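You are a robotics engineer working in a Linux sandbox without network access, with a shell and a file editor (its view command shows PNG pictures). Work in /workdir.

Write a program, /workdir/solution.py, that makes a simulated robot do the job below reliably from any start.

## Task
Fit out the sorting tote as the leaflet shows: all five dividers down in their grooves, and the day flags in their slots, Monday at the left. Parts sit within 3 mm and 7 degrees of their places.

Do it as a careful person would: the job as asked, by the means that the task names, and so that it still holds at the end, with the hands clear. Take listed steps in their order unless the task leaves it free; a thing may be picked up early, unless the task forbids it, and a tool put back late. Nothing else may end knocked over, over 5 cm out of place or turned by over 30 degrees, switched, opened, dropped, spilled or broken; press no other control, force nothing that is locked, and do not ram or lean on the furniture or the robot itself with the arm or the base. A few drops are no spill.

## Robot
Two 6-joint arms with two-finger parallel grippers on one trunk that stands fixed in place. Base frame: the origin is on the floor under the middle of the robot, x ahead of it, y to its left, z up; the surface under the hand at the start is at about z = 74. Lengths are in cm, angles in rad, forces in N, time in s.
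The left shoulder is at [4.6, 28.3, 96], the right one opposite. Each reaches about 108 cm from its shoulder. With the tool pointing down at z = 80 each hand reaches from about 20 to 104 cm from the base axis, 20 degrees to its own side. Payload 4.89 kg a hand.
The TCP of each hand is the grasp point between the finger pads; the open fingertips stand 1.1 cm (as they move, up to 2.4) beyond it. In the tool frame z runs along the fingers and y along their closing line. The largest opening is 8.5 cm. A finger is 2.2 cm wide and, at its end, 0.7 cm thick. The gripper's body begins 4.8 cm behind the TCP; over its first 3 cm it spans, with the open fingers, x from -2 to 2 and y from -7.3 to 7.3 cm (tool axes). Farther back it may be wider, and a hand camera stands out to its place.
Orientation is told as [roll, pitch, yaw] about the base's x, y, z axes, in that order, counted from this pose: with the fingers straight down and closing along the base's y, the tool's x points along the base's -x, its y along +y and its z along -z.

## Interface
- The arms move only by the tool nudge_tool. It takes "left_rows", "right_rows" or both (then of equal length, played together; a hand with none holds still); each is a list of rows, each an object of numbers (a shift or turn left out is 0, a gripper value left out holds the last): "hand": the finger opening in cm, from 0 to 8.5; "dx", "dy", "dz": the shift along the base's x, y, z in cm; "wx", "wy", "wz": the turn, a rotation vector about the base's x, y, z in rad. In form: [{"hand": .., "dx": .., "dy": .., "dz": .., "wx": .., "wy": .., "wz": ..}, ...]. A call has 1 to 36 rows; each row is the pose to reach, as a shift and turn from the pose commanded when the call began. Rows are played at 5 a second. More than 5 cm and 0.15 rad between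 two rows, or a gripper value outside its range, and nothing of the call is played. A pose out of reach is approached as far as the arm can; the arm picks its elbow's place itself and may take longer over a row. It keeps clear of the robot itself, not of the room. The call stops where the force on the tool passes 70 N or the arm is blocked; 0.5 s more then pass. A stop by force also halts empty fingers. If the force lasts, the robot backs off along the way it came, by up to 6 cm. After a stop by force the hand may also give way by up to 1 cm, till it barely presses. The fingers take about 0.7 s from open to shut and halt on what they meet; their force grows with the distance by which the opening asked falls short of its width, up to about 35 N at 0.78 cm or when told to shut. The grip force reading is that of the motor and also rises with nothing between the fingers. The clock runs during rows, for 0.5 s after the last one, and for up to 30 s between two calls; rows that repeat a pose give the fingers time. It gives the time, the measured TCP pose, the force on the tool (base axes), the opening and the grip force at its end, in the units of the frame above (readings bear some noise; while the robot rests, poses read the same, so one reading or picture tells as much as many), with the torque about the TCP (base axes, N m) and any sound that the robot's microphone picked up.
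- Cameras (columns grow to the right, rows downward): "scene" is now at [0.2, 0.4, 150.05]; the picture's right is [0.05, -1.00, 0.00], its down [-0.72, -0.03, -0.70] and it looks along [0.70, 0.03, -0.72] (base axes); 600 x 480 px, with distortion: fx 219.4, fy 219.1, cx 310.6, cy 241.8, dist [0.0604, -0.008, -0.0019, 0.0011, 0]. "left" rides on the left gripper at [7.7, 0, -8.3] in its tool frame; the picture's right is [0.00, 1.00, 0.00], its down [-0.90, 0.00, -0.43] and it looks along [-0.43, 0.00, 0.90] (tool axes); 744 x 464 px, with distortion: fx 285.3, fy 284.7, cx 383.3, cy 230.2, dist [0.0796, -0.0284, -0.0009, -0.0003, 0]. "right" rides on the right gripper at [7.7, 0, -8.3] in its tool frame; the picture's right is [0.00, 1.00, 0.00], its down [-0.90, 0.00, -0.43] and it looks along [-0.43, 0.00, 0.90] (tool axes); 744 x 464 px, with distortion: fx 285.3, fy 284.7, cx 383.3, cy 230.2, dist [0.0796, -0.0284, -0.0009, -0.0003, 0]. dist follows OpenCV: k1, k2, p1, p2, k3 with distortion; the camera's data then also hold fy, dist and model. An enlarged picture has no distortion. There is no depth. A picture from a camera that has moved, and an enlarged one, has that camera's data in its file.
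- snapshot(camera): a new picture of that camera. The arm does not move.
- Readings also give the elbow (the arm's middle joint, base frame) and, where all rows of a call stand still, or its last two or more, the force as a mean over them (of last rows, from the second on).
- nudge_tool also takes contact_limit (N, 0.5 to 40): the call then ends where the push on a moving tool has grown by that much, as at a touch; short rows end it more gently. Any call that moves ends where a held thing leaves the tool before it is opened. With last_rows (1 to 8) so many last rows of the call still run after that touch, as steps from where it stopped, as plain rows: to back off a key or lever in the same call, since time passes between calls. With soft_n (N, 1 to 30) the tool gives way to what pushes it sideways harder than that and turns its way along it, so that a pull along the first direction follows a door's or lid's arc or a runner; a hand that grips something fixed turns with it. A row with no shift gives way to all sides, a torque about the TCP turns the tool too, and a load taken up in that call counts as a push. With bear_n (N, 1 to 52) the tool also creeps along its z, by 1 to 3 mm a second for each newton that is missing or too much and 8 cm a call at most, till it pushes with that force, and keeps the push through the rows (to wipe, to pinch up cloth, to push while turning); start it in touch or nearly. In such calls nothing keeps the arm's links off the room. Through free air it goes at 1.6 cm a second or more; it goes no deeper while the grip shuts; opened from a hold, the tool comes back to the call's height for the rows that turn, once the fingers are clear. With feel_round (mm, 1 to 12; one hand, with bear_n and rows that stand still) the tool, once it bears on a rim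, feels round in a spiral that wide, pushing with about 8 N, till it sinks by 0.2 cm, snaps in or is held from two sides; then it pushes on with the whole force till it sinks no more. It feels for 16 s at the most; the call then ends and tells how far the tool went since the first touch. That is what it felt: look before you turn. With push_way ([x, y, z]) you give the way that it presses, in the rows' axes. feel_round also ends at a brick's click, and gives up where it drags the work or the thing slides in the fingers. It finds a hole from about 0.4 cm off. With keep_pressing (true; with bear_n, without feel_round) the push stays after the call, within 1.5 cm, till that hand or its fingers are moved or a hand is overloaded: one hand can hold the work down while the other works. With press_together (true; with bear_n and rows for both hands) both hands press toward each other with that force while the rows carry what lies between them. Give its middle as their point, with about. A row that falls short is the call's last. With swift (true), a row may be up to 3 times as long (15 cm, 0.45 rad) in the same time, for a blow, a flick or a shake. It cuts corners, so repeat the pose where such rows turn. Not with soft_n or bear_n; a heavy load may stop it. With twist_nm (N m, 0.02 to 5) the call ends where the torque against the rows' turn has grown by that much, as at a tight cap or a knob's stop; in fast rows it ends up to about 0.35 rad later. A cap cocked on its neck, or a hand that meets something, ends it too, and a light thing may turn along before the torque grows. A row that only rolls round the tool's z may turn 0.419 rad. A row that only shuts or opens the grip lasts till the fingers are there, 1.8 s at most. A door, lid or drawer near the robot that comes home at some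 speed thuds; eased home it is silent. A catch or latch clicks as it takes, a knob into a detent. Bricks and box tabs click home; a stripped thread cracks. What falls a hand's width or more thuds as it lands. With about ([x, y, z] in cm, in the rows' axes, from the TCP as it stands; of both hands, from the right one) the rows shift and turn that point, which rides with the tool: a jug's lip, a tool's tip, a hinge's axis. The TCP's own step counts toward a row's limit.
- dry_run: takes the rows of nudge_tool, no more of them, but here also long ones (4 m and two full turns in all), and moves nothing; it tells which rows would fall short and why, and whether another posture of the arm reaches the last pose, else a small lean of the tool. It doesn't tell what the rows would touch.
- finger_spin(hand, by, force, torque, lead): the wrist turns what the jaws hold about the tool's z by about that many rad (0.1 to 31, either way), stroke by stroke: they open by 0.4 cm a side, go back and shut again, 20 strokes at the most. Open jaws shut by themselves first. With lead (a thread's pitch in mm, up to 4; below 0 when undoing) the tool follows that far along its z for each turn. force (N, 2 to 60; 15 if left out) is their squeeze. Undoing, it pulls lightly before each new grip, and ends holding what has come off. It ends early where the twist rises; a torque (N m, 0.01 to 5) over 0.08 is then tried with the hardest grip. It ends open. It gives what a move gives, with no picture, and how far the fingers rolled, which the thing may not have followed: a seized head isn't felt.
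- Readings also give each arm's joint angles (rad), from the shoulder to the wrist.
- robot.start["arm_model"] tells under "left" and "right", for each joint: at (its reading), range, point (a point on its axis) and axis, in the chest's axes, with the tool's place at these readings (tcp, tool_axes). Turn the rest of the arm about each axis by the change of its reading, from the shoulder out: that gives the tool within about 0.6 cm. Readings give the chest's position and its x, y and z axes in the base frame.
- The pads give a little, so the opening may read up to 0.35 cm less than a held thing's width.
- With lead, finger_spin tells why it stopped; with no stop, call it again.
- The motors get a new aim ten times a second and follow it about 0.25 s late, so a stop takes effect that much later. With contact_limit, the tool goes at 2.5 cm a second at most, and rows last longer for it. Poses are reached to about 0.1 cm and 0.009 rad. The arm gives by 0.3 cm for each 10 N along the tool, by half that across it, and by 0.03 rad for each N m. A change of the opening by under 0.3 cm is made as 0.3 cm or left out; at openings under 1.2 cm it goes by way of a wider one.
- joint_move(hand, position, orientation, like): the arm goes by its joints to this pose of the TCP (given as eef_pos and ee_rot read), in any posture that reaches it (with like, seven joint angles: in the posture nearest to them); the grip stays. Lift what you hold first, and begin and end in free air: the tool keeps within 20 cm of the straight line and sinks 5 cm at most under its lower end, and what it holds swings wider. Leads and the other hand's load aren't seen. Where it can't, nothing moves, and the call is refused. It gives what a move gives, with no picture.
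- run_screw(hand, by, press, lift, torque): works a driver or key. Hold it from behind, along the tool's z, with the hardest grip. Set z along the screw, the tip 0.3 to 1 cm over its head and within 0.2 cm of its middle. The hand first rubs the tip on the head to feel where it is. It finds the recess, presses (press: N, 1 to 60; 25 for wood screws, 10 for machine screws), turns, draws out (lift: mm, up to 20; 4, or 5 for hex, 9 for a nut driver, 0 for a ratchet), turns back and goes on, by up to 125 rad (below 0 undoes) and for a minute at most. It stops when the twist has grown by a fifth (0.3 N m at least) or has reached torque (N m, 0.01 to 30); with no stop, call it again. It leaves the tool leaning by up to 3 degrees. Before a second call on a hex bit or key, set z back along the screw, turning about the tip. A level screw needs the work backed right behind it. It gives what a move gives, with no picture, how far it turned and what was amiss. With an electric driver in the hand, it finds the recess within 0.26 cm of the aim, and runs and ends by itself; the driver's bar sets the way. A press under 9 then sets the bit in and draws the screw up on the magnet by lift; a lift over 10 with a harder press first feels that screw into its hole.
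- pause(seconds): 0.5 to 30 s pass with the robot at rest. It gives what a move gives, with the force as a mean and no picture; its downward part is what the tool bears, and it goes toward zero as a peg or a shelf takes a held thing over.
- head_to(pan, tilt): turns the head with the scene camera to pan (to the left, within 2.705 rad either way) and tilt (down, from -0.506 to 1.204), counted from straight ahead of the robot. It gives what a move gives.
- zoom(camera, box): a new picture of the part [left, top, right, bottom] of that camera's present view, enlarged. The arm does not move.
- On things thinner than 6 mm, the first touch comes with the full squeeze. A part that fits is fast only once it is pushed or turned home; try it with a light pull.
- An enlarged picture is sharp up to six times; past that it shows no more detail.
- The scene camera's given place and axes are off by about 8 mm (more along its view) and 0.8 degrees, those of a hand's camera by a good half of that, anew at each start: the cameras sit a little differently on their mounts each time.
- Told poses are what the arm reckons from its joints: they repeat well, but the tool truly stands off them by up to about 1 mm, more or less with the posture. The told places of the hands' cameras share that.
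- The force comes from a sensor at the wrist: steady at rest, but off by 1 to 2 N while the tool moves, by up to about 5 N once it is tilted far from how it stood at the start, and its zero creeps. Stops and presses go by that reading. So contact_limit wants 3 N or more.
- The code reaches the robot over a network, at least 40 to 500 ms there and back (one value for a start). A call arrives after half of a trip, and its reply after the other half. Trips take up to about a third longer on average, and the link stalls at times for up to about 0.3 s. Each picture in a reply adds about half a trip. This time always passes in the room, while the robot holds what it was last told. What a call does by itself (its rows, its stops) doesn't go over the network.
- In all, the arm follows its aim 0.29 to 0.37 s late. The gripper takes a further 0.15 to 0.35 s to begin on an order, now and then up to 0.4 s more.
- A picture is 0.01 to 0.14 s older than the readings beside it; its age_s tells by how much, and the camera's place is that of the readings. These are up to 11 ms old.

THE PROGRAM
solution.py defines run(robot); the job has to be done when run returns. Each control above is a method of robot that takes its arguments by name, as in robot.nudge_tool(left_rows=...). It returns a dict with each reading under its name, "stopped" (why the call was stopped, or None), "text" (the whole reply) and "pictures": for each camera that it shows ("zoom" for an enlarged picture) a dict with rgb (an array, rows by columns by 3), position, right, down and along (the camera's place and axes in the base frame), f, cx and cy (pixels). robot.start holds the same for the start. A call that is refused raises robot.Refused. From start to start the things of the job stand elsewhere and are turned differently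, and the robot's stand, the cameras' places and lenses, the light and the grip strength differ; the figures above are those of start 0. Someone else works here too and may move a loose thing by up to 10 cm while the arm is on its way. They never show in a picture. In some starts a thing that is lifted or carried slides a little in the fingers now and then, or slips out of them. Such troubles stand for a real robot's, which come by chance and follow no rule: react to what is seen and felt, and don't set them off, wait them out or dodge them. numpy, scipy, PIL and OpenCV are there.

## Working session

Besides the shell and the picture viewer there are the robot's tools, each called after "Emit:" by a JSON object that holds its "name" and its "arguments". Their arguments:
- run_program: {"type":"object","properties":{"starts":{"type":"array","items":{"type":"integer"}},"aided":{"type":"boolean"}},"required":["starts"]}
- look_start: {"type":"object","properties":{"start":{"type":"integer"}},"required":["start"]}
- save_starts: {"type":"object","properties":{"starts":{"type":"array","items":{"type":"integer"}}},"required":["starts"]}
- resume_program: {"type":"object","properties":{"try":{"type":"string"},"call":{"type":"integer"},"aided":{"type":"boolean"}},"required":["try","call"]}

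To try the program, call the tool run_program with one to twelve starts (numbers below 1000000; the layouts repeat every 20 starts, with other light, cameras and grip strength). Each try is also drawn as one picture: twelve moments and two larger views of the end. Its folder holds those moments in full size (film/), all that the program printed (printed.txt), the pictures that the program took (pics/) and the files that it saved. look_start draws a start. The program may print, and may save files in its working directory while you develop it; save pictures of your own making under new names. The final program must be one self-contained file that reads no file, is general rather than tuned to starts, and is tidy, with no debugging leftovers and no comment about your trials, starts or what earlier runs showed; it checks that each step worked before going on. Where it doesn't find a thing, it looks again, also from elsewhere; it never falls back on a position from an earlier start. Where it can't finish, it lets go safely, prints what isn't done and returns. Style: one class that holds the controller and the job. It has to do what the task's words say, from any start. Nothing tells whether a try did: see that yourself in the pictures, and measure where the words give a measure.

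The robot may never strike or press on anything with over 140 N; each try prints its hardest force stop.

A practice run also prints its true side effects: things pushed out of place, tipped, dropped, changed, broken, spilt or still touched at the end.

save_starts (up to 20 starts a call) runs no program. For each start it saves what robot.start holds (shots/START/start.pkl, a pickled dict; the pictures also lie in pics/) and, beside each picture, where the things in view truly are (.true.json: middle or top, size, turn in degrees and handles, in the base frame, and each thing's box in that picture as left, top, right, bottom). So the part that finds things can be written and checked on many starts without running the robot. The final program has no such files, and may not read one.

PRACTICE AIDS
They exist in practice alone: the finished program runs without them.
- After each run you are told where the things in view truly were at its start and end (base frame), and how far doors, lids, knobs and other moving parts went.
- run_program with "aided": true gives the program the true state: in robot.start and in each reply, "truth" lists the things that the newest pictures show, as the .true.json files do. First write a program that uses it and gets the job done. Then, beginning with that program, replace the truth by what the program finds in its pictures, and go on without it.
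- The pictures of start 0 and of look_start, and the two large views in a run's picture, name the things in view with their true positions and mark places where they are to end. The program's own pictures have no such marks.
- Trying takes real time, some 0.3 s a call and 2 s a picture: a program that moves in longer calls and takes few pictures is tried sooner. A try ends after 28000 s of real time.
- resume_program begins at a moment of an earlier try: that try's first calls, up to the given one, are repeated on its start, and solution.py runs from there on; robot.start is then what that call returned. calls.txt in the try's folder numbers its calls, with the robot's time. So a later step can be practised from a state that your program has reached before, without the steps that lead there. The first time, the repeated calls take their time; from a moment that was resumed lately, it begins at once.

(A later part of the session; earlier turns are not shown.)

View /workdir/v/scenes.png

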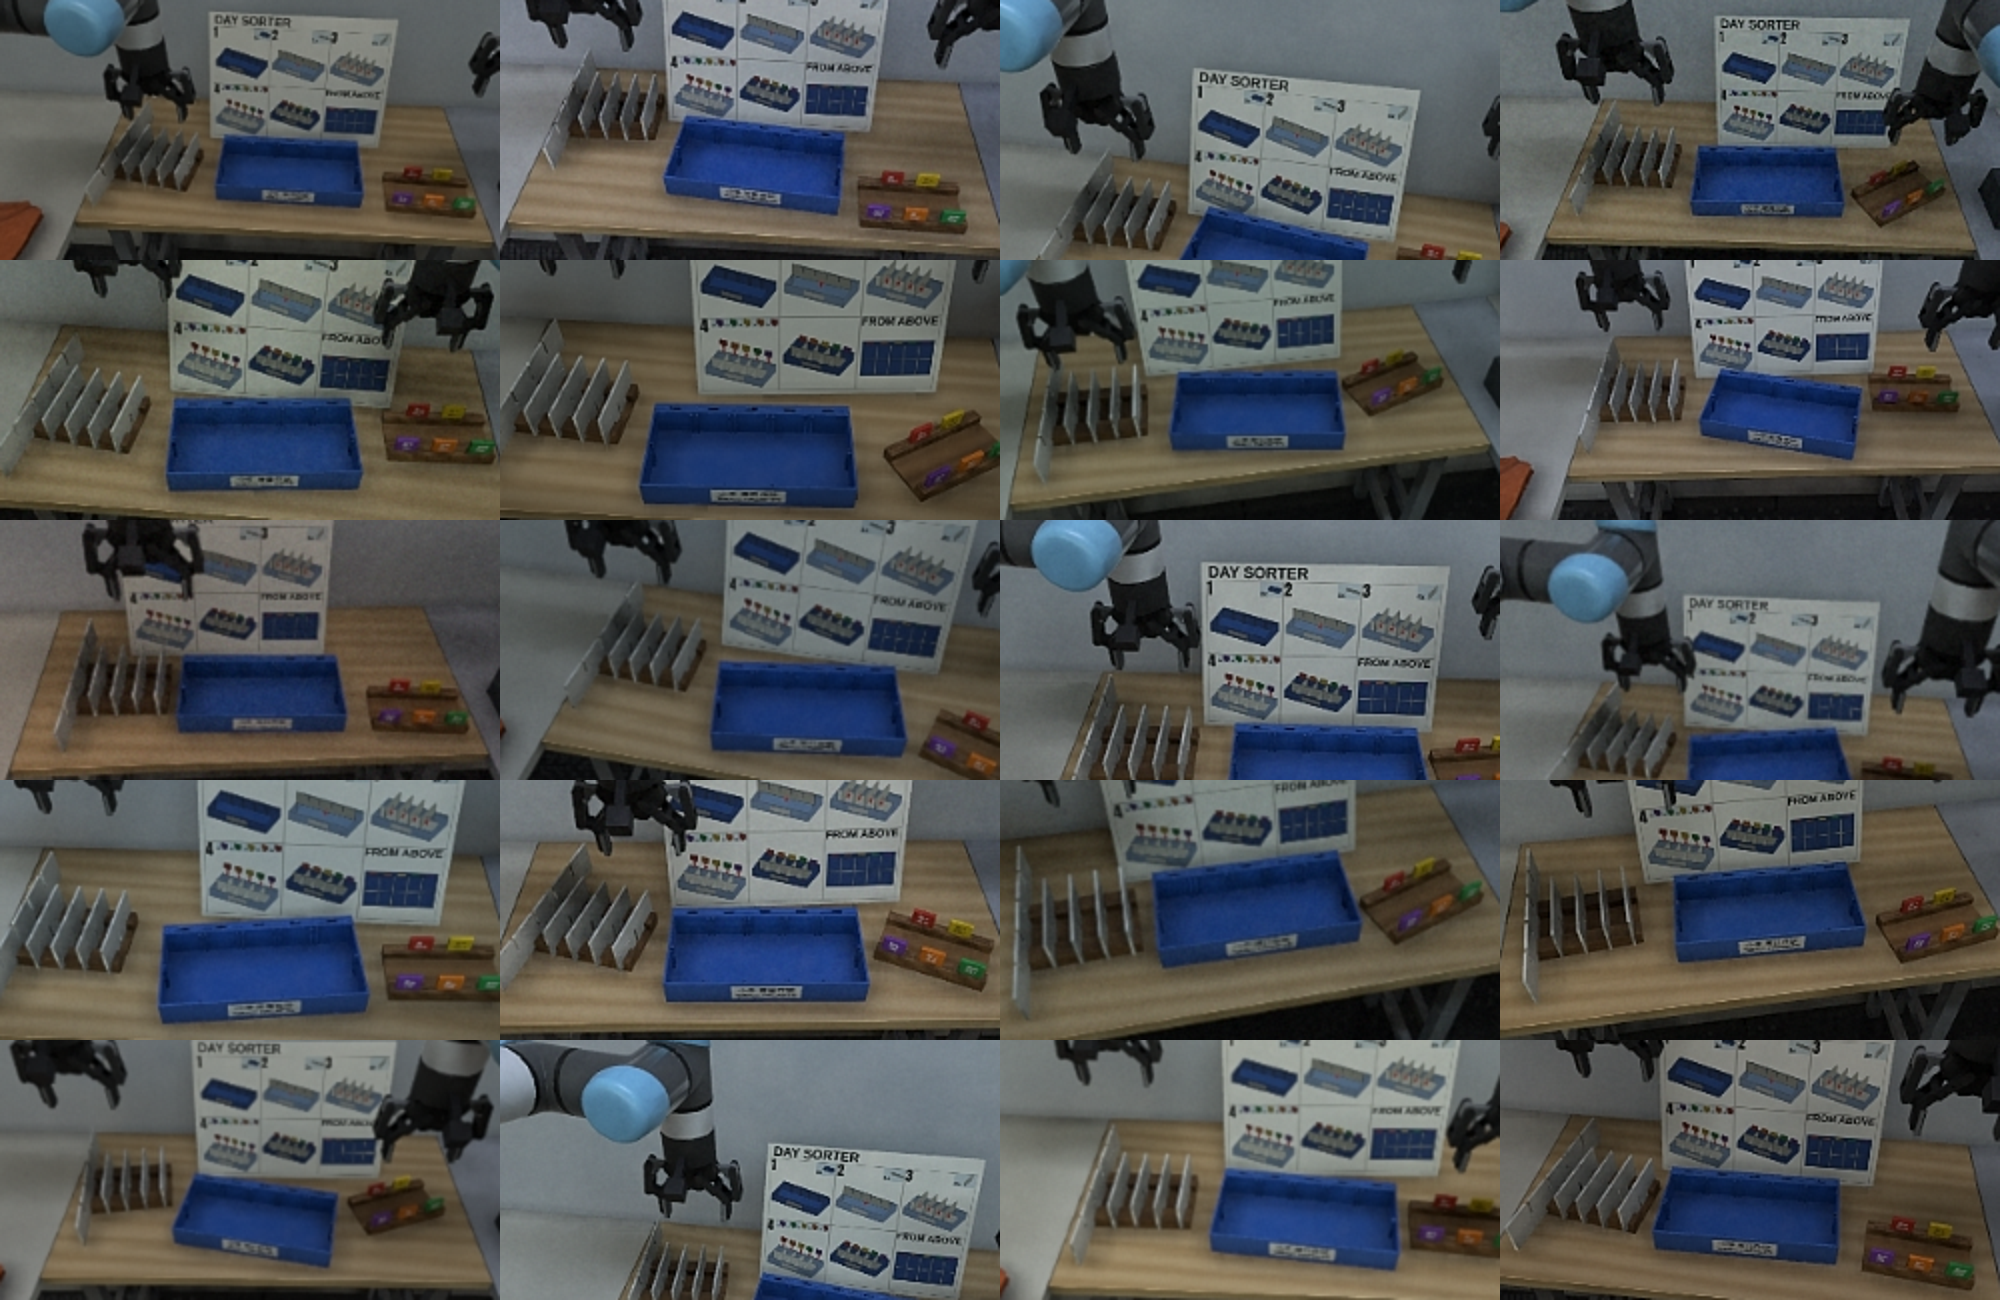

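```bash
cd /workdir; cat > solution.py <<'E'
import numpy as np, pickle
from scipy.spatial.transform import Rotation as Rot
def run(robot):
    st=robot.start
    print(st.get('truth'))
    cur={h:(np.array(st[h+'_eef_pos']),Rot.from_euler('xyz',st[h+'_ee_rot'])) for h in('left','right')}
    def go(h,p,rpy=(0,0,0),hand=None):
        p0,r0=cur[h]; p=np.array(p,float); r=Rot.from_euler('xyz',rpy)
        w=(r*r0.inv()).as_rotvec(); d=p-p0
        n=int(max(np.linalg.norm(d)/3,np.linalg.norm(w)/0.12))+1
        rows=[dict(zip(['dx','dy','dz','wx','wy','wz'],map(float,np.r_[d,w]*(i+1)/n))) for i in range(n)]
        if hand is not None:
            for q in rows:q['hand']=hand
        o=robot.nudge_tool(**{h+'_rows':rows}); cur[h]=(p,r)
        print(o['text']); print(o['pictures'].keys())
        return o
    o=robot.zoom(camera='scene',box=[275,155,390,240]); print(o['text'], {k:(v.shape if k=='rgb' else v) for k,v in o['pictures']['zoom'].items()})
    robot.zoom(camera='scene',box=[365,232,425,277])
    go('right',[62,-34,90]); robot.snapshot(camera='right')
    go('right',[60,-34,84],(0,-0.6,0)); robot.snapshot(camera='right')
    robot.zoom(camera='right',box=[250,100,520,300])
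    go('right',[60,-34,100])
    go('left',[68,28,92]); robot.snapshot(camera='left')
    go('left',[68,0,92]); robot.snapshot(camera='left')
    go('left',[68,0,86]); robot.snapshot(camera='left')
    robot.zoom(camera='left',box=[250,150,520,330])
    go('left',[72,0,86]); robot.snapshot(camera='left')
    go('left',[62,0,92],(0,-0.9,0)); robot.snapshot(camera='left')
    robot.zoom(camera='left',box=[150,50,620,350])
    go('left',[68,0,96])
    go('left',[72,18,90],(0,0,1.57)); robot.snapshot(camera='left')
    go('left',[72,18,90],(0.6,0,1.57)); robot.snapshot(camera='left')
    go('left',[72,18,90],(0,-0.6,1.57)); robot.snapshot(camera='left')
E
```

```text
(no output)
```

Emit:
{"name": "run_program", "arguments": {"starts": [0], "aided": true}}

```text
start 0: the program ran to its end; ended at 30 s after 27 calls; force stops 0; side effects: none; picture: runs/002_start0/film.png
truly, at the start (base frame, cm): sorting tote middle [70.7, -1.7, 76.5], turned -91.0 degrees; long divider middle [73.9, 37.3, 77.8], turned -11.0 degrees; short divider middle [73.1, 33.4, 77.8], turned -11.0 degrees; short divider middle [72.4, 29.5, 77.8], turned -11.0 degrees; short divider middle [71.6, 25.5, 77.8], turned -11.0 degrees; short divider middle [70.8, 21.6, 77.8], turned -11.0 degrees; red day flag middle [70.3, -29.2, 77.0], turned -93.0 degrees; orange day flag middle [62.2, -31.9, 77.0], turned -93.0 degrees; yellow day flag middle [70.0, -35.4, 77.0], turned -93.0 degrees; green day flag middle [61.8, -38.0, 77.0], turned -93.0 degrees; purple day flag middle [62.5, -25.7, 77.0], turned -93.0 degrees; divider stand middle [72.4, 29.5, 75.2], turned -101.0 degrees; return label middle [60.9, -54.5, 81.5], turned -90.0 degrees; flag stand middle [66.2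, -32.1, 75.1], turned -93.0 degrees; label feeder middle [64.9, -54.5, 77.7], turned -90.0 degrees; charger box middle [48.3, -54.5, 75.0], turned -94.0 degrees
truly, at the end (base frame, cm): sorting tote middle [70.7, -1.7, 76.5], turned -91.0 degrees; long divider middle [73.9, 37.3, 77.8], turned -11.0 degrees; short divider middle [73.1, 33.4, 77.8], turned -11.0 degrees; short divider middle [72.4, 29.5, 77.8], turned -11.0 degrees; short divider middle [71.6, 25.5, 77.8], turned -11.0 degrees; short divider middle [70.8, 21.6, 77.8], turned -11.0 degrees; red day flag middle [70.3, -29.2, 77.0], turned -93.0 degrees; orange day flag middle [62.2, -31.9, 77.0], turned -93.0 degrees; yellow day flag middle [70.0, -35.4, 77.0], turned -93.0 degrees; green day flag middle [61.8, -38.0, 77.0], turned -93.0 degrees; purple day flag middle [62.5, -25.7, 77.0], turned -93.0 degrees; divider stand middle [72.4, 29.5, 75.2], turned -101.0 degrees; flag stand middle [66.2, -32.1, 75.1], turned -93.0 degrees; return label middle [60.9, -54.5, 81.5], turned -90.0 degrees; leaflet middle [90.1, -3.0, 88.2], turned -92.0 degrees; label feeder middle [64.9, -54.5, 77.7], turned -90.0 degrees
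, 1.0, 0.0], [0.0001, 0.0, 1.0]]
head pan, tilt: [0.045, 0.798]
dict_keys([])
clock: 24.8
left_eef_pos: [72.01, 18.01, 90.02]
left_ee_rot: [0.002, 0.002, 1.568]
left_force: [-0.1, -0.1, -0.1]
left_ft_torque: [0.06, -0.02, 0.01]
left_finger_gap: 8.51
left_gripper_force: 0.1
left_joint angles: [0.155, 0.592, 0.0, 1.429, 2.019, 1.567, 1.723]
left_elbow: [29.31, 37.6, 131.29]
right_eef_pos: [59.99, -33.98, 100.01]
right_ee_rot: [-0.002, -0.002, -0.002]
right_force: [0.1, -0.3, 0.3]
right_ft_torque: [0.04, 0.03, 0.01]
right_finger_gap: 8.51
right_gripper_force: 0.1
right_joint angles: [-0.099, 0.147, 0.0, 1.785, 1.932, 1.573, -0.099]
right_elbow: [12.2, -41.89, 137.99]
left joints allow a turn about the tool's z of: [4.712, -1.222]
chest position: [0.0, 0.01, 96.01]
chest axes: [[1.0, 0.0, 0.0], [0.0, 1.0, 0.0], [0.0, 0.0, 1.0]]
head pan, tilt: [0.045, 0.798]
dict_keys([])
clock: 27.1
left_eef_pos: [71.96, 18.0, 90.01]
left_ee_rot: [0.599, 0.0, 1.567]
left_force: [-0.5, -1.2, -0.2]
left_ft_torque: [0.14, -0.09, -0.06]
left_finger_gap: 8.51
left_gripper_force: 0.0
left_joint angles: [0.131, 0.962, 0.0, 0.728, 1.096, 1.499, 1.676]
left_elbow: [40.49, 36.71, 120.3]
right_eef_pos: [59.99, -33.99, 100.0]
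right_ee_rot: [-0.002, -0.002, -0.002]
right_force: [0.1, -0.4, 0.4]
right_ft_torque: [0.05, 0.03, 0.01]
right_finger_gap: 8.51
right_gripper_force: 0.0
right_joint angles: [-0.099, 0.147, 0.0, 1.785, 1.932, 1.573, -0.098]
right_elbow: [12.2, -41.89, 137.99]
left joints allow a turn about the tool's z of: [4.712, -1.222]
chest position: [0.0, -0.0, 96.01]
chest axes: [[1.0, 0.0, 0.0], [0.0, 1.0, 0.0001], [0.0, -0.0001, 1.0]]
head pan, tilt: [0.045, 0.798]
dict_keys([])
clock: 29.8
left_eef_pos: [71.95, 17.97, 90.07]
left_ee_rot: [-0.002, -0.601, 1.573]
left_force: [2.1, 0.9, -0.3]
left_ft_torque: [-0.06, 0.26, 0.17]
left_finger_gap: 8.51
left_gripper_force: 0.0
left_joint angles: [0.342, 0.744, 0.0, 1.22, 1.74, 2.133, 1.977]
left_elbow: [32.91, 31.69, 127.3]
right_eef_pos: [59.99, -33.99, 100.0]
right_ee_rot: [-0.002, 0.0, -0.002]
right_force: [0.1, -0.3, 0.6]
right_ft_torque: [0.04, 0.03, 0.0]
right_finger_gap: 8.51
right_gripper_force: 0.0
right_joint angles: [-0.099, 0.147, 0.0, 1.785, 1.932, 1.573, -0.099]
right_elbow: [12.2, -41.89, 137.99]
left joints allow a turn about the tool's z of: [4.887, -1.047]
chest position: [-0.01, -0.0, 96.01]
chest axes: [[1.0, 0.0, 0.0001], [0.0, 1.0, 0.0001], [-0.0001, -0.0001, 1.0]]
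head pan, tilt: [0.045, 0.798]
dict_keys([])
```

```bash
cd /workdir; ls -R runs/002_start0 | head -70; cat runs/002_start0/calls.txt | cut -c1-200; head -c 5000 runs/002_start0/printed.txt
```

```text
runs/002_start0:
calls.txt
film
film.png
pics
printed.txt
solution.py

runs/002_start0/film:
00_0s.png
01_5s.png
02_5s.png
03_12s.png
04_12s.png
05_18s.png
06_18s.png
07_25s.png
08_25s.png
09_30s.png
10_30s.png
11_30s.png

runs/002_start0/pics:
000_left.json
000_left.png
000_right.json
000_right.png
000_scene.json
000_scene.png
001_zoom.json
001_zoom.png
002_zoom.json
002_zoom.png
004_right.json
004_right.png
006_right.json
006_right.png
008_zoom.json
008_zoom.png
011_left.json
011_left.png
014_left.json
014_left.png
016_left.json
016_left.png
017_zoom.json
017_zoom.png
019_left.json
019_left.png
022_left.json
022_left.png
023_zoom.json
023_zoom.png
027_left.json
027_left.png
029_left.json
029_left.png
031_left.json
031_left.png
1 0.1 s zoom
2 0.4 s zoom
3 2.5 s nudge_tool
4 2.7 s snapshot
5 4.9 s nudge_tool
6 5.1 s snapshot
7 5.3 s zoom
8 7.4 s nudge_tool
9 9.1 s nudge_tool
10 9.2 s snapshot
11 12.2 s nudge_tool
12 12.3 s snapshot
13 13.8 s nudge_tool
14 14.0 s snapshot
15 14.3 s zoom
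16 15.6 s nudge_tool
17 15.8 s snapshot
18 18.3 s nudge_tool
19 18.4 s snapshot
20 18.7 s zoom
21 21.2 s nudge_tool
22 24.8 s nudge_tool
23 25.0 s snapshot
24 27.1 s nudge_tool
25 27.3 s snapshot
26 29.8 s nudge_tool
27 30.0 s snapshot
[{'name': 'sorting tote', 'centre': [70.7, -1.7, 76.5], 'size': [31.8, 16.4, 5.0], 'yaw': -91.0, 'tilt': 0, 'foot_top_z': [74.0, 79.0]}, {'name': 'long divider', 'centre': [73.9, 37.3, 77.8], 'size': [30.9, 0.4, 6.0], 'yaw': -11.0, 'tilt': 0, 'foot_top_z': [74.8, 80.8]}, {'name': 'short divider', 'centre': [73.1, 33.4, 77.8], 'size': [13.9, 0.4, 6.0], 'yaw': -11.0, 'tilt': 0, 'foot_top_z': [74.8, 80.8]}, {'name': 'short divider', 'centre': [72.4, 29.5, 77.8], 'size': [13.9, 0.4, 6.0], 'yaw': -11.0, 'tilt': 0, 'foot_top_z': [74.8, 80.8]}, {'name': 'short divider', 'centre': [71.6, 25.5, 77.8], 'size': [13.9, 0.4, 6.0], 'yaw': -11.0, 'tilt': 0, 'foot_top_z': [74.8, 80.8]}, {'name': 'short divider', 'centre': [70.8, 21.6, 77.8], 'size': [13.9, 0.4, 6.0], 'yaw': -11.0, 'tilt': 0, 'foot_top_z': [74.8, 80.8]}, {'name': 'red day flag', 'centre': [70.3, -29.2, 77.0], 'size': [3.8, 0.8, 4.2], 'yaw': -93.0, 'tilt': 0, 'foot_top_z': [74.9, 79.1]}, {'name': 'orange day flag', 'centre': [62.2, -31.9, 77.0], 'size': [3.8, 0.8, 4.2], 'yaw': -93.0, 'tilt': 0, 'foot_top_z': [74.9, 79.1]}, {'name': 'yellow day flag', 'centre': [70.0, -35.4, 77.0], 'size': [3.8, 0.8, 4.2], 'yaw': -93.0, 'tilt': 0, 'foot_top_z': [74.9, 79.1]}, {'name': 'green day flag', 'centre': [61.8, -38.0, 77.0], 'size': [3.8, 0.8, 4.2], 'yaw': -93.0, 'tilt': 0, 'foot_top_z': [74.9, 79.1]}, {'name': 'purple day flag', 'centre': [62.5, -25.7, 77.0], 'size': [3.8, 0.8, 4.2], 'yaw': -93.0, 'tilt': 0, 'foot_top_z': [74.9, 79.1]}, {'name': 'divider stand', 'centre': [72.4, 29.5, 75.2], 'size':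 [19.0, 12.0, 2.4], 'yaw': -101.0, 'tilt': 0, 'foot_top_z': [74.0, 76.4]}, {'name': 'return label', 'centre': [60.9, -54.5, 81.5], 'size': [6.0, 8.5, 0.0], 'yaw': -90.0, 'tilt': 0, 'foot_top_z': [81.4, 81.6]}, {'name': 'flag stand', 'centre': [66.2, -32.1, 75.1], 'size': [18.0, 10.0, 2.3], 'yaw': -93.0, 'tilt': 0, 'foot_top_z': [74.0, 76.3]}, {'name': 'label feeder', 'centre': [64.9, -54.5, 77.7], 'size': [12.0, 11.8, 7.5], 'yaw': -90.0, 'tilt': 0, 'foot_top_z': [74.0, 81.5]}, {'name': 'charger box', 'centre': [48.3, -54.5, 75.0], 'size': [8.0, 4.6, 2.0], 'yaw': -94.0, 'tilt': 0, 'foot_top_z': [74.0, 76.0]}]
5.25 times; it has an f, cx and cy of its own {'position': array([  0.2 ,   0.4 , 150.05]), 'right': array([ 0.0452, -0.999 ,  0.    ]), 'down': array([-0.7151, -0.0324, -0.6982]), 'along': array([ 0.6975,  0.0316, -0.7159]), 'f': 1152.1, 'cx': 186.6, 'cy': 469.3, 'age_s': 0.098, 'rgb': (479, 600, 3)}
clock: 2.5
left_eef_pos: [60.73, 23.03, 99.48]
left_ee_rot: [-0.001, -0.002, 0.0]
left_force: [0.3, 0.1, -0.2]
left_ft_torque: [-0.01, 0.04, 0.0]
left_finger_gap: 8.51
left_gripper_force: 0.0
left_joint angles: [0.099, 0.229, 0.0, 1.7, 1.93, 1.569, 0.101]
left_elbow: [15.5, 40.32, 137.39]
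right_eef_pos: [61.95, -34.02, 89.97]
right_ee_rot: [0.0, 0.002, 0.0]
right_force: [0.5, -0.4, 0.8]
right_ft_torque: [0.04, 0.08, 0.01]
right_finger_gap: 8.51
right_gripper_force: 0.0
right_joint angles: [-0.098, 0.304, 0.0, 1.873, 2.176, 1.571, -0.098]
right_elbow: [18.7, -42.48, 136.49]
right joints allow a turn about the tool's z of: [3.142, -2.967]
chest position: [0.01, 0.01, 96.01]
chest axes: [[1.0, 0.0, -0.0001], [0.0, 1.0, 0.0], [0.0001, 0.0, 1.0]]
head pan, tilt: [0.045, 0.798]
dict_keys([])
clock: 4.9
left_eef_pos: [60.73, 23.02, 99.48]
left_ee_rot: [-0.001, -0.002, 0.0]
left_force: [0.0, -0.3, 0.0]
left_ft_torque: [0.04, 0.01, 0.0]
left_finger_gap: 8.51
left_gripper_force: 0.0
left_joint angles: [0.099, 0.229, 0.0, 1.7, 1.93, 1.569, 0.101]
left_elbow: [15.5, 40.32, 137.39]
right_eef_pos: [59.96, -34.02, 83.96]
right_ee_rot: [0.002, -0.597, -0.002]
right_force: [0.4, -0.3, -0.6]
right_ft_torque: [0.04, 0.03, 0.04]
right_finger_gap: 8.51
right_gripper_force: 0.0
right_joint angles: [-0.138, 0.405, 0.0, 2.375, 3.374, 1.492, -0.112]
right_elbow: [22.7, -43.6, 135.1]
right joints allow a turn about the tool's z of: [3.142, -2.793]
chest position: [0.0, 0.01, 96.01]
chest axes: [[1.0, 0.0, 0.0], [0.0, 1.0, 0.0], [0.0, 0.0, 1.0]]
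head pan, tilt: [0.045, 0.798]
dict_keys([])
clock: 7.4
left_eef_pos: [60.74, 23.02, 99.48]
left_ee_rot: [0.0, -0.002, 0.0]
left_force: [0.0, 0.1, 0.3]
left_ft_torque: [0.0, 0.0, 0.01]
left_finger_gap: 8.51
left_gripper_force: 0.0
left_joint angles: [0.099, 0.229, 0.0, 1.7, 1.93, 1.571, 0.101]
left_elbow: [15.5, 40.32, 137.39]
right_eef_pos: [59.98, -33.98, 100.03]
right_ee_rot: [-0.002, -0.002, -0.002]
right_force: [0.0, -0.2, 0.0]
right_ft_torque: [0.05, 0.01, 0.01]
right_finger_gap: 8.51
right_gripper_force: 0.1
right_joint angles: [-0.099, 0.145, 0.0, 1.785, 1.934, 1.573, -0.098]
right_elbow: [12.2, -41.9, 138.1]
right joints allow a turn about the tool's z of: [3.142, -2.967]
chest position: [0.01, 0.01, 96.01]
chest axes: [[1.0, 0.0, -0.0001], [0.0, 1.0, 0.0], [0.0001, 0.0, 1.0]]
head pan, tilt: [0.045, 0.798]
dict_keys([])
clock: 9.1
left_eef_pos: [68.05, 28.0, 91.98]
left_ee_rot: [-0.001, 0.0, 0.0]
left_force: [0.0, 0.2, 0.0]
left_ft_torque: [-0.03,
```

View /workdir/runs/002_start0/film.png

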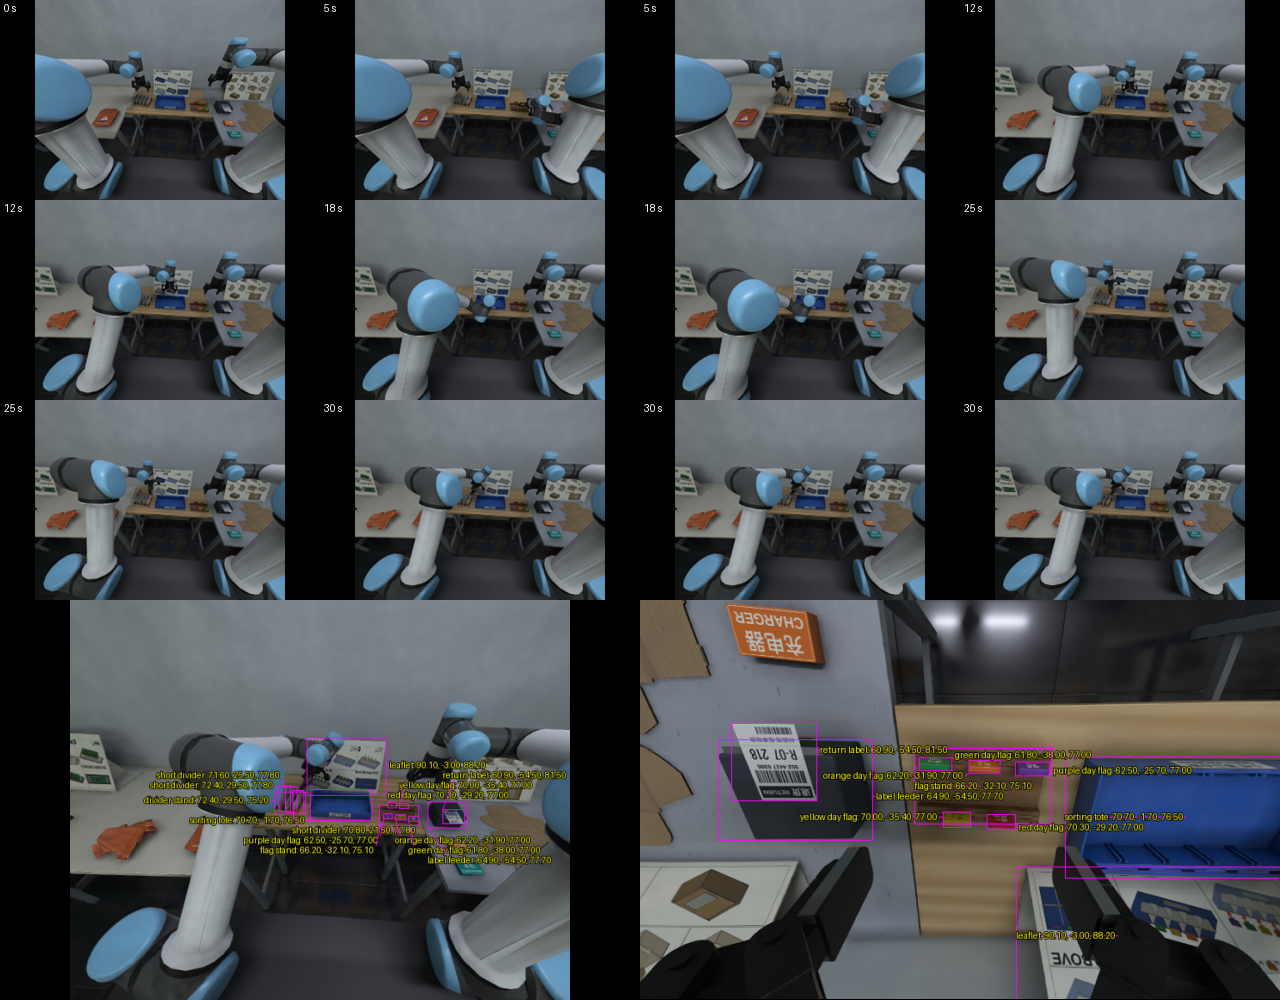

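View /workdir/runs/002_start0/pics/001_zoom.png

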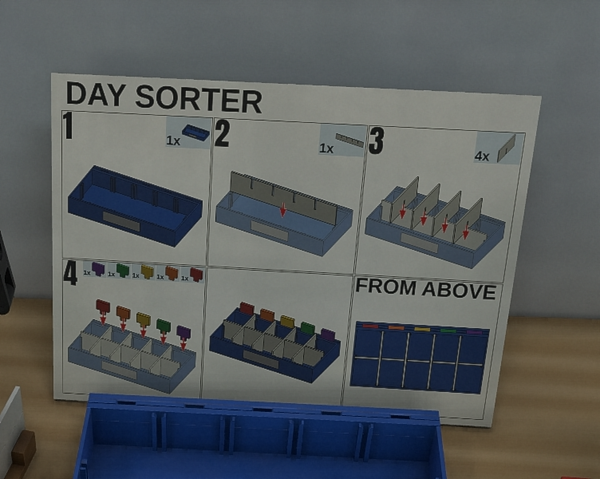

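View /workdir/runs/002_start0/pics/023_zoom.png

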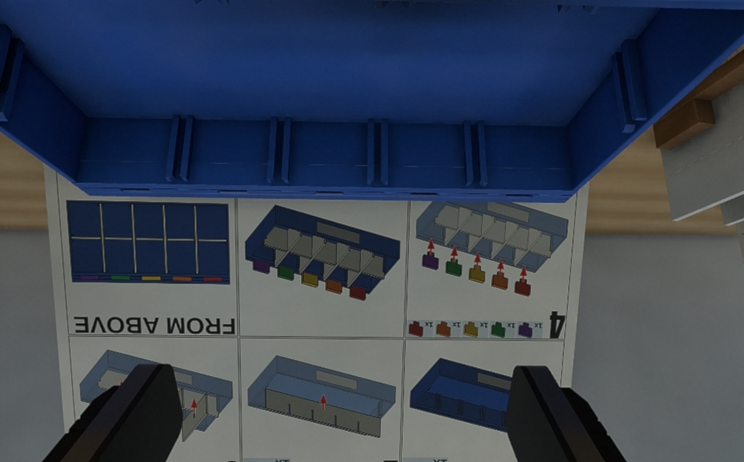

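View /workdir/runs/002_start0/pics/008_zoom.png

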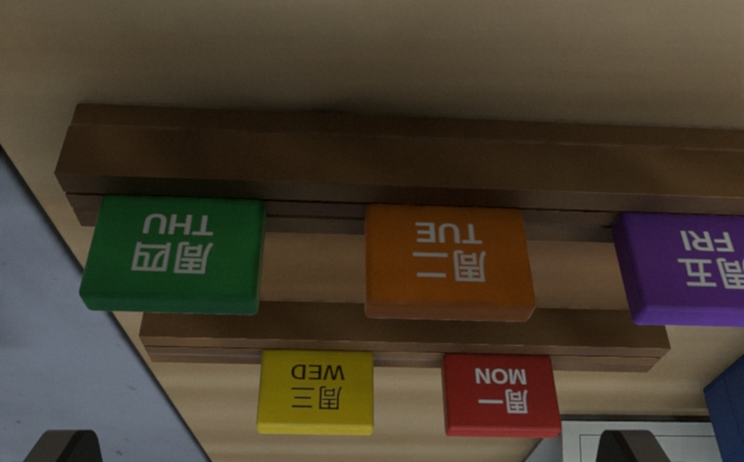

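View /workdir/runs/002_start0/pics/016_left.png

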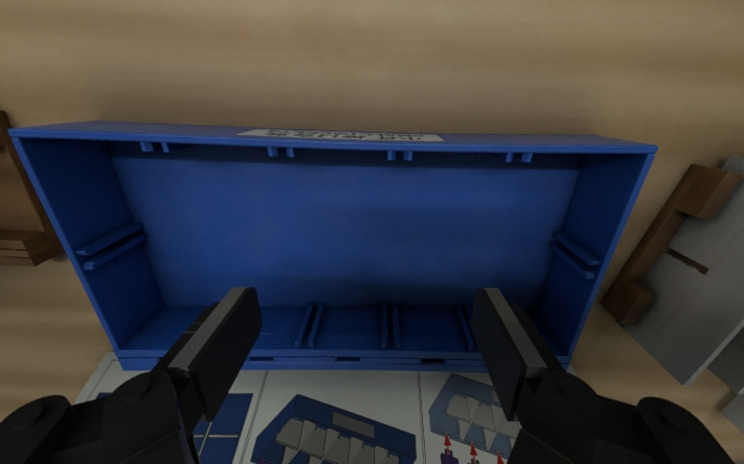

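View /workdir/runs/002_start0/pics/017_zoom.png

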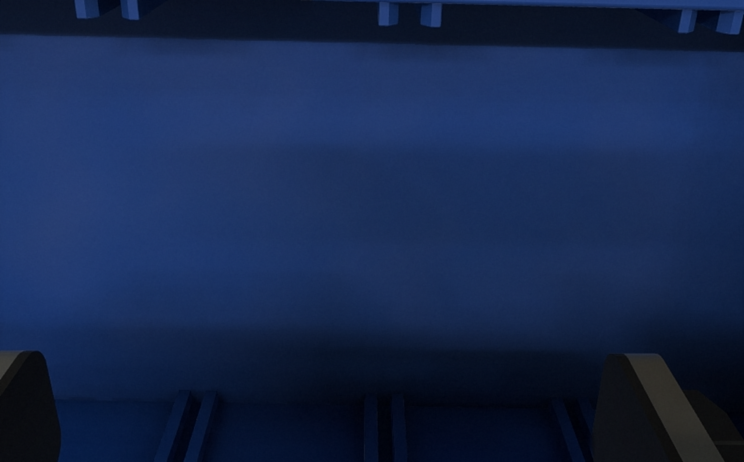

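View /workdir/runs/002_start0/pics/027_left.png

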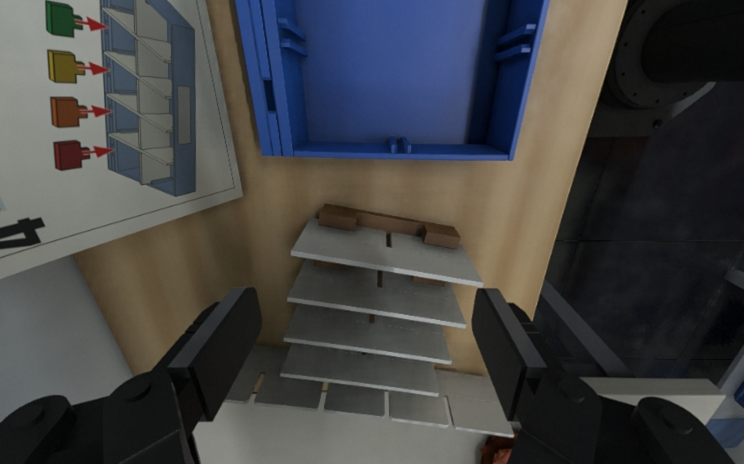

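View /workdir/runs/002_start0/pics/019_left.png

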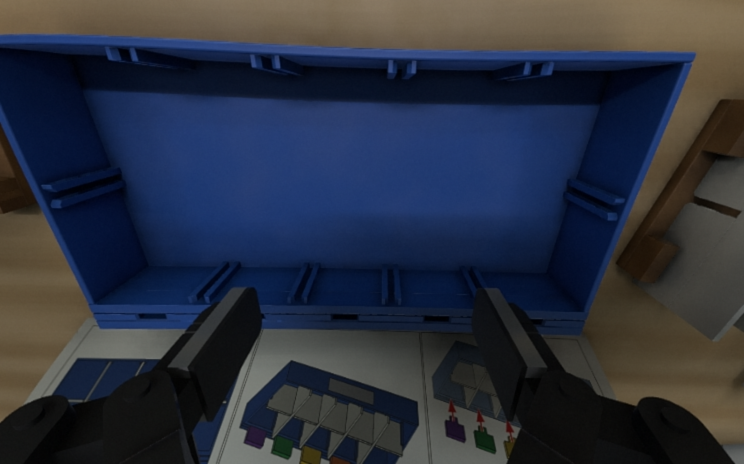

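View /workdir/runs/002_start0/pics/011_left.png

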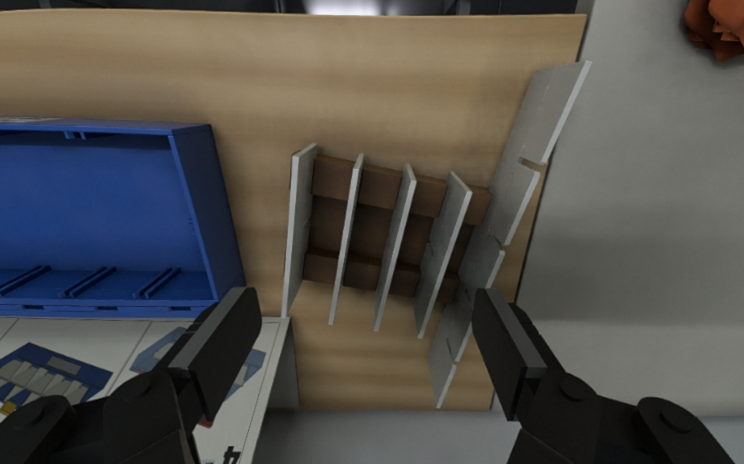

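View /workdir/runs/002_start0/pics/004_right.png

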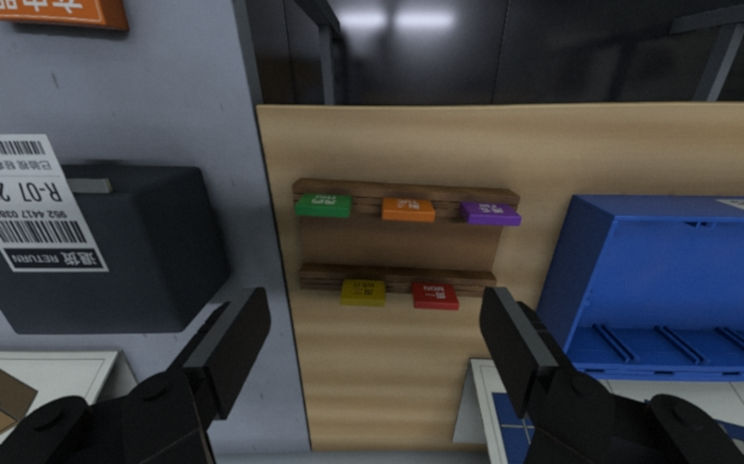

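View /workdir/runs/002_start0/pics/031_left.png

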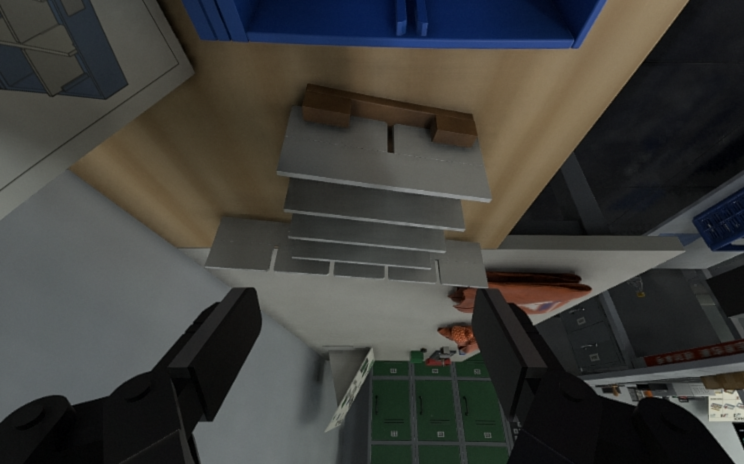

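View /workdir/runs/002_start0/pics/029_left.png

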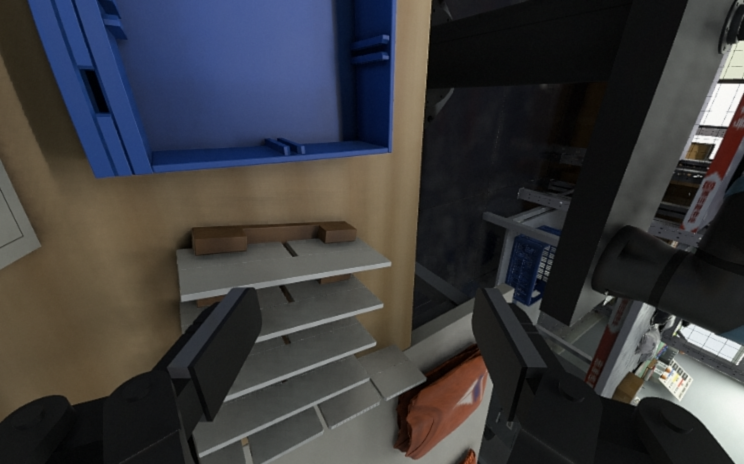

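```bash
cd /workdir; cat > xlib.txt <<'E'
import numpy as np, pickle
from scipy.spatial.transform import Rotation as Rot
class X:
    def __init__(s,robot):
        s.r=robot; st=robot.start
        s.cur={h:(np.array(st[h+'_eef_pos']),Rot.from_euler('xyz',st[h+'_ee_rot'])) for h in('left','right')}
        s.log={}; s.n=0
    def go(s,h,p,rpy=(0,0,0),hand=None,step=3,**kw):
        p0,r0=s.cur[h]; p=np.array(p,float); r=Rot.from_euler('xyz',rpy)
        w=(r*r0.inv()).as_rotvec(); d=p-p0
        n=int(max(np.linalg.norm(d)/step,np.linalg.norm(w)/0.12))+1
        rows=[dict(zip(['dx','dy','dz','wx','wy','wz'],map(float,np.r_[d,w]*(i+1)/n))) for i in range(n)]
        rows.append(dict(rows[-1]))
        if hand is not None:
            for q in rows:q['hand']=hand
        o=s.r.nudge_tool(**{h+'_rows':rows},**kw); s.cur[h]=(p,r); s.o=o
        print(h,p,rpy,'->',o[h+'_eef_pos'],o[h+'_ee_rot'],o[h+'_force'],o[h+'_finger_gap'],o[h+'_gripper_force'],o['stopped'])
        return o
    def snap(s,cam,name,box=None):
        o=s.r.snapshot(camera=cam) if box is None else s.r.zoom(camera=cam,box=box)
        p=o['pictures'][cam if box is None else 'zoom']; p=dict(p); p['cam']=cam
        p['read']={k:v for k,v in s.o.items() if k not in('pictures','text')}
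        s.log[name]=p
    def save(s): pickle.dump(s.log,open('log.pkl','wb'))
E
cat xlib.txt > solution.py; cat >> solution.py <<'E'
def run(robot):
    x=X(robot); go=x.go; snap=x.snap
    H=np.pi/2
    go('right',[55,-40,100])
    i=0
    for p,r in [([68,-2,96],(0,0,0)),([73,-2,88],(0,0.25,0)),([66,-2,90],(0,-0.3,0)),([70,-1,92],(0,0,0.7)),([70,-2,92],(0,0,H)),([70,8,88],(0,0,H)),([70,-2,92],(0,0,-0.7)),([70,-2,92],(0,0,-H)),([70,-10,88],(0,0,-H))]:
        go('left',p,r); snap('left',f'T{i}'); i+=1
    go('left',[72,-2,86],(0,0,-H)); 
    go('left',[77,3,84],(0,0,-H)); snap('left','slot'); snap('left','slotz',[290,40,476,156])
    go('left',[70,7,84],(0,0,-H)); snap('left','rib'); snap('left','ribz',[290,60,476,176])
    go('left',[71,1.5,83],(0,0,0)); snap('left','rib2'); snap('left','rib2z',[290,60,476,176])
    go('left',[71,1.5,83],(0,-0.6,0)); snap('left','rib3'); snap('left','rib3z',[290,130,476,246])
    go('left',[66,10,95],(0,0,0))
    # lift short divider
    a=np.radians(-11)
    c=np.array([70.8,21.6,0])-2.5*np.array([np.cos(a),np.sin(a),0])
    go('left',c+[0,0,90],(0,0,a),hand=2.5); snap('left','pre')
    go('left',c+[0,0,81],(0,0,a),step=1.5); snap('left','at')
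    o=go('left',c+[0,0,81],(0,0,a),hand=0); o=go('left',c+[0,0,81],(0,0,a),hand=0); print(o['text']); snap('left','shut')
    go('left',c+[0,0,91],(0,0,a),step=1); snap('left','lifted')
    go('left',[60,5,92],(0,0,0)); snap('left','held'); snap('left','heldz',[290,130,476,246])
    go('right',[60,-14,92],(0,0,H)); snap('right','side0')
    go('right',[62,-10,88],(0,-0.9,H)); snap('right','side1')
    go('right',[62,-30,98],(0,0,H))
    a=np.radians(-3)
    go('right',[62.2,-31.9,88],(0,0,H+a),hand=3); snap('right','fpre')
    go('right',[62.2,-31.9,79.8],(0,0,H+a),step=1.5); snap('right','fat')
    go('right',[62.2,-31.9,79.8],(0,0,H+a),hand=0);go('right',[62.2,-31.9,79.8],(0,0,H+a),hand=0); snap('right','fshut')
    go('right',[62.2,-31.9,90],(0,0,H+a),step=1); snap('right','flift')
    go('right',[60,-25,95],(0,0,H)); snap('right','fheld');  snap('right','fheldz',[290,190,476,306])
    snap('scene','fscene',[370,195,430,243])
    snap('scene','sc')
    x.save()
E
```

```text
(no output)
```

Emit:
{"name": "run_program", "arguments": {"starts": [0], "aided": true}}

```text
start 0: the program ran to its end; ended at 81 s after 64 calls; force stops 0; side effects: sorter short3 is still touched; sorter tue is still touched; picture: runs/003_start0/film.png
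truly, at the start (base frame, cm): sorting tote middle [70.7, -1.7, 76.5], turned -91.0 degrees; long divider middle [73.9, 37.3, 77.8], turned -11.0 degrees; short divider middle [73.1, 33.4, 77.8], turned -11.0 degrees; short divider middle [72.4, 29.5, 77.8], turned -11.0 degrees; short divider middle [71.6, 25.5, 77.8], turned -11.0 degrees; short divider middle [70.8, 21.6, 77.8], turned -11.0 degrees; red day flag middle [70.3, -29.2, 77.0], turned -93.0 degrees; orange day flag middle [62.2, -31.9, 77.0], turned -93.0 degrees; yellow day flag middle [70.0, -35.4, 77.0], turned -93.0 degrees; green day flag middle [61.8, -38.0, 77.0], turned -93.0 degrees; purple day flag middle [62.5, -25.7, 77.0], turned -93.0 degrees; divider stand middle [72.4, 29.5, 75.2], turned -101.0 degrees; return label middle [60.9, -54.5, 81.5], turned -90.0 degrees; flag stand middle [66.2, -32.1, 75.1], turned -93.0 degrees; label feeder middle [64.9, -54.5, 77.7], turned -90.0 degrees; charger box middle [48.3, -54.5, 75.0], turned -94.0 degrees
truly, at the end (base frame, cm): sorting tote middle [70.7, -1.7, 76.5], turned -91.0 degrees; long divider middle [73.9, 37.3, 77.8], turned -11.0 degrees; short divider middle [73.1, 33.4, 77.8], turned -11.0 degrees; short divider middle [72.4, 29.5, 77.8], turned -11.0 degrees; short divider middle [71.6, 25.5, 77.8], turned -11.0 degrees; short divider middle [62.5, 5.1, 88.7], turned 0.0 degrees; red day flag middle [70.3, -29.2, 77.0], turned -93.0 degrees; orange day flag middle [60.0, -24.9, 92.2], turned -90.0 degrees; yellow day flag middle [70.0, -35.4, 77.0], turned -93.0 degrees; green day flag middle [61.8, -38.0, 77.0], turned -93.0 degrees; purple day flag middle [62.5, -25.7, 77.0], turned -93.0 degrees; flag stand middle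 [66.2, -32.1, 75.1], turned -93.0 degrees; leaflet middle [90.1, -3.0, 88.2], turned -92.0 degrees; divider stand middle [72.4, 29.5, 75.2], turned -101.0 degrees; return label middle [60.9, -54.5, 81.5], turned -90.0 degrees; label feeder middle [64.9, -54.5, 77.7], turned -90.0 degrees
3204 22.07702249 81.        ] (0, 0, np.float64(-0.19198621771937624)) -> [68.37, 22.04, 81.01] [0.0, 0.005, -0.194] [0.0, -0.2, 0.5] 0.4 31.5 None
clock: 50.0
left_eef_pos: [68.37, 22.04, 81.01]
left_ee_rot: [0.0, 0.005, -0.194]
left_force: [0.0, -0.2, 0.5]
left_mean force: [-0.19, 0.0, 0.45]
left_ft_torque: [0.02, -0.05, 0.02]
left_finger_gap: 0.4
left_gripper_force: 31.5
left_joint angles: [0.105, 0.613, 0.0, 1.667, 2.274, 1.571, -0.091]
left_elbow: [30.2, 38.81, 130.81]
right_eef_pos: [54.99, -40.01, 99.99]
right_ee_rot: [0.0, 0.0, 0.0]
right_force: [0.4, -0.4, 0.5]
right_mean force: [0.31, -0.44, 0.47]
right_ft_torque: [0.05, 0.05, 0.01]
right_finger_gap: 8.51
right_gripper_force: 0.0
right_joint angles: [-0.236, 0.016, 0.0, 1.929, 1.944, 1.571, -0.236]
right_elbow: [6.8, -41.48, 138.49]
left joints allow a turn about the tool's z of: [2.967, -3.142]
chest position: [0.0, 0.01, 96.01]
chest axes: [[1.0, 0.0, 0.0], [0.0, 1.0, 0.0], [0.0, 0.0, 1.0]]
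head pan, tilt: [0.045, 0.798]
left [68.34593204 22.07702249 91.        ] (0, 0, np.float64(-0.19198621771937624)) -> [68.42, 22.04, 91.0] [0.0, 0.005, -0.194] [-0.2, 0.4, -0.6] 0.4 31.3 None
left [60.  5. 92.] (0, 0, 0) -> [60.03, 5.02, 91.95] [-0.004, 0.0, 0.0] [0.1, 0.3, -0.4] 0.4 30.5 None
right [ 60. -14.  92.] (0, 0, 1.5707963267948966) -> [60.0, -14.0, 91.97] [-0.002, -0.002, 1.572] [0.3, -0.8, 0.3] 8.51 0.0 None
right [ 62. -10.  88.] (0, -0.9, 1.5707963267948966) -> [61.98, -10.05, 87.99] [-0.002, -0.897, 1.567] [0.7, 0.2, 1.3] 8.51 0.0 None
right [ 62. -30.  98.] (0, 0, 1.5707963267948966) -> [61.98, -30.01, 98.05] [-0.002, -0.004, 1.568] [0.0, -0.2, 0.4] 8.51 0.0 None
right [ 62.2 -31.9  88. ] (0, 0, np.float64(1.5184364492350666)) -> [62.2, -31.88, 87.99] [0.002, 0.003, 1.519] [0.1, -0.2, 1.0] 3.04 0.0 None
right [ 62.2 -31.9  79.8] (0, 0, np.float64(1.5184364492350666)) -> [62.21, -31.9, 79.77] [0.002, 0.002, 1.52] [0.0, -0.7, 1.0] 3.04 0.0 None
right [ 62.2 -31.9  79.8] (0, 0, np.float64(1.5184364492350666)) -> [62.21, -31.9, 79.77] [0.002, 0.002, 1.52] [0.1, -0.6, 0.9] 0.8 34.6 None
right [ 62.2 -31.9  79.8] (0, 0, np.float64(1.5184364492350666)) -> [62.21, -31.9, 79.77] [0.002, 0.002, 1.52] [0.0, -0.6, 1.0] 0.8 34.9 None
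right [ 62.2 -31.9  90. ] (0, 0, np.float64(1.5184364492350666)) -> [62.19, -31.89, 89.99] [0.002, 0.002, 1.52] [0.1, -0.3, -0.1] 0.8 34.8 None
right [ 60. -25.  95.] (0, 0, 1.5707963267948966) -> [59.99, -24.98, 94.98] [-0.002, -0.003, 1.569] [-0.1, -0.7, 0.1] 0.8 34.8 None
```

```bash
cd /workdir; ls runs/003_start0; cat > mont.py <<'E'
import pickle,sys,numpy as np,cv2
def mont(imgs,out,cols=2,scale=1.0,gain=1.0):
    H=max(i.shape[0] for i,_ in imgs); W=max(i.shape[1] for i,_ in imgs)
    rows=(len(imgs)+cols-1)//cols
    M=np.zeros((rows*H,cols*W,3),np.uint8)
    for k,(i,n) in enumerate(imgs):
        i=np.clip(255*(i/255.)**(1/gain),0,255).astype(np.uint8).copy()
        cv2.putText(i,n,(5,18),0,0.6,(255,255,0),2)
        M[(k//cols)*H:(k//cols)*H+i.shape[0],(k%cols)*W:(k%cols)*W+i.shape[1]]=i
    if scale!=1: M=cv2.resize(M,None,fx=scale,fy=scale,interpolation=cv2.INTER_AREA)
    cv2.imwrite(out,M[...,::-1])
if __name__=='__main__':
    L=pickle.load(open(sys.argv[1],'rb'))
    mont([(L[n]['rgb'],n) for n in sys.argv[3:]],'v/m.png',2,1.0,float(sys.argv[2]))
E
python3 mont.py runs/003_start0/log.pkl 1.5 slot slotz ribz rib2z rib3 rib3z
```

```text
calls.txt
film
film.png
log.pkl
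pics
printed.txt
solution.py
```

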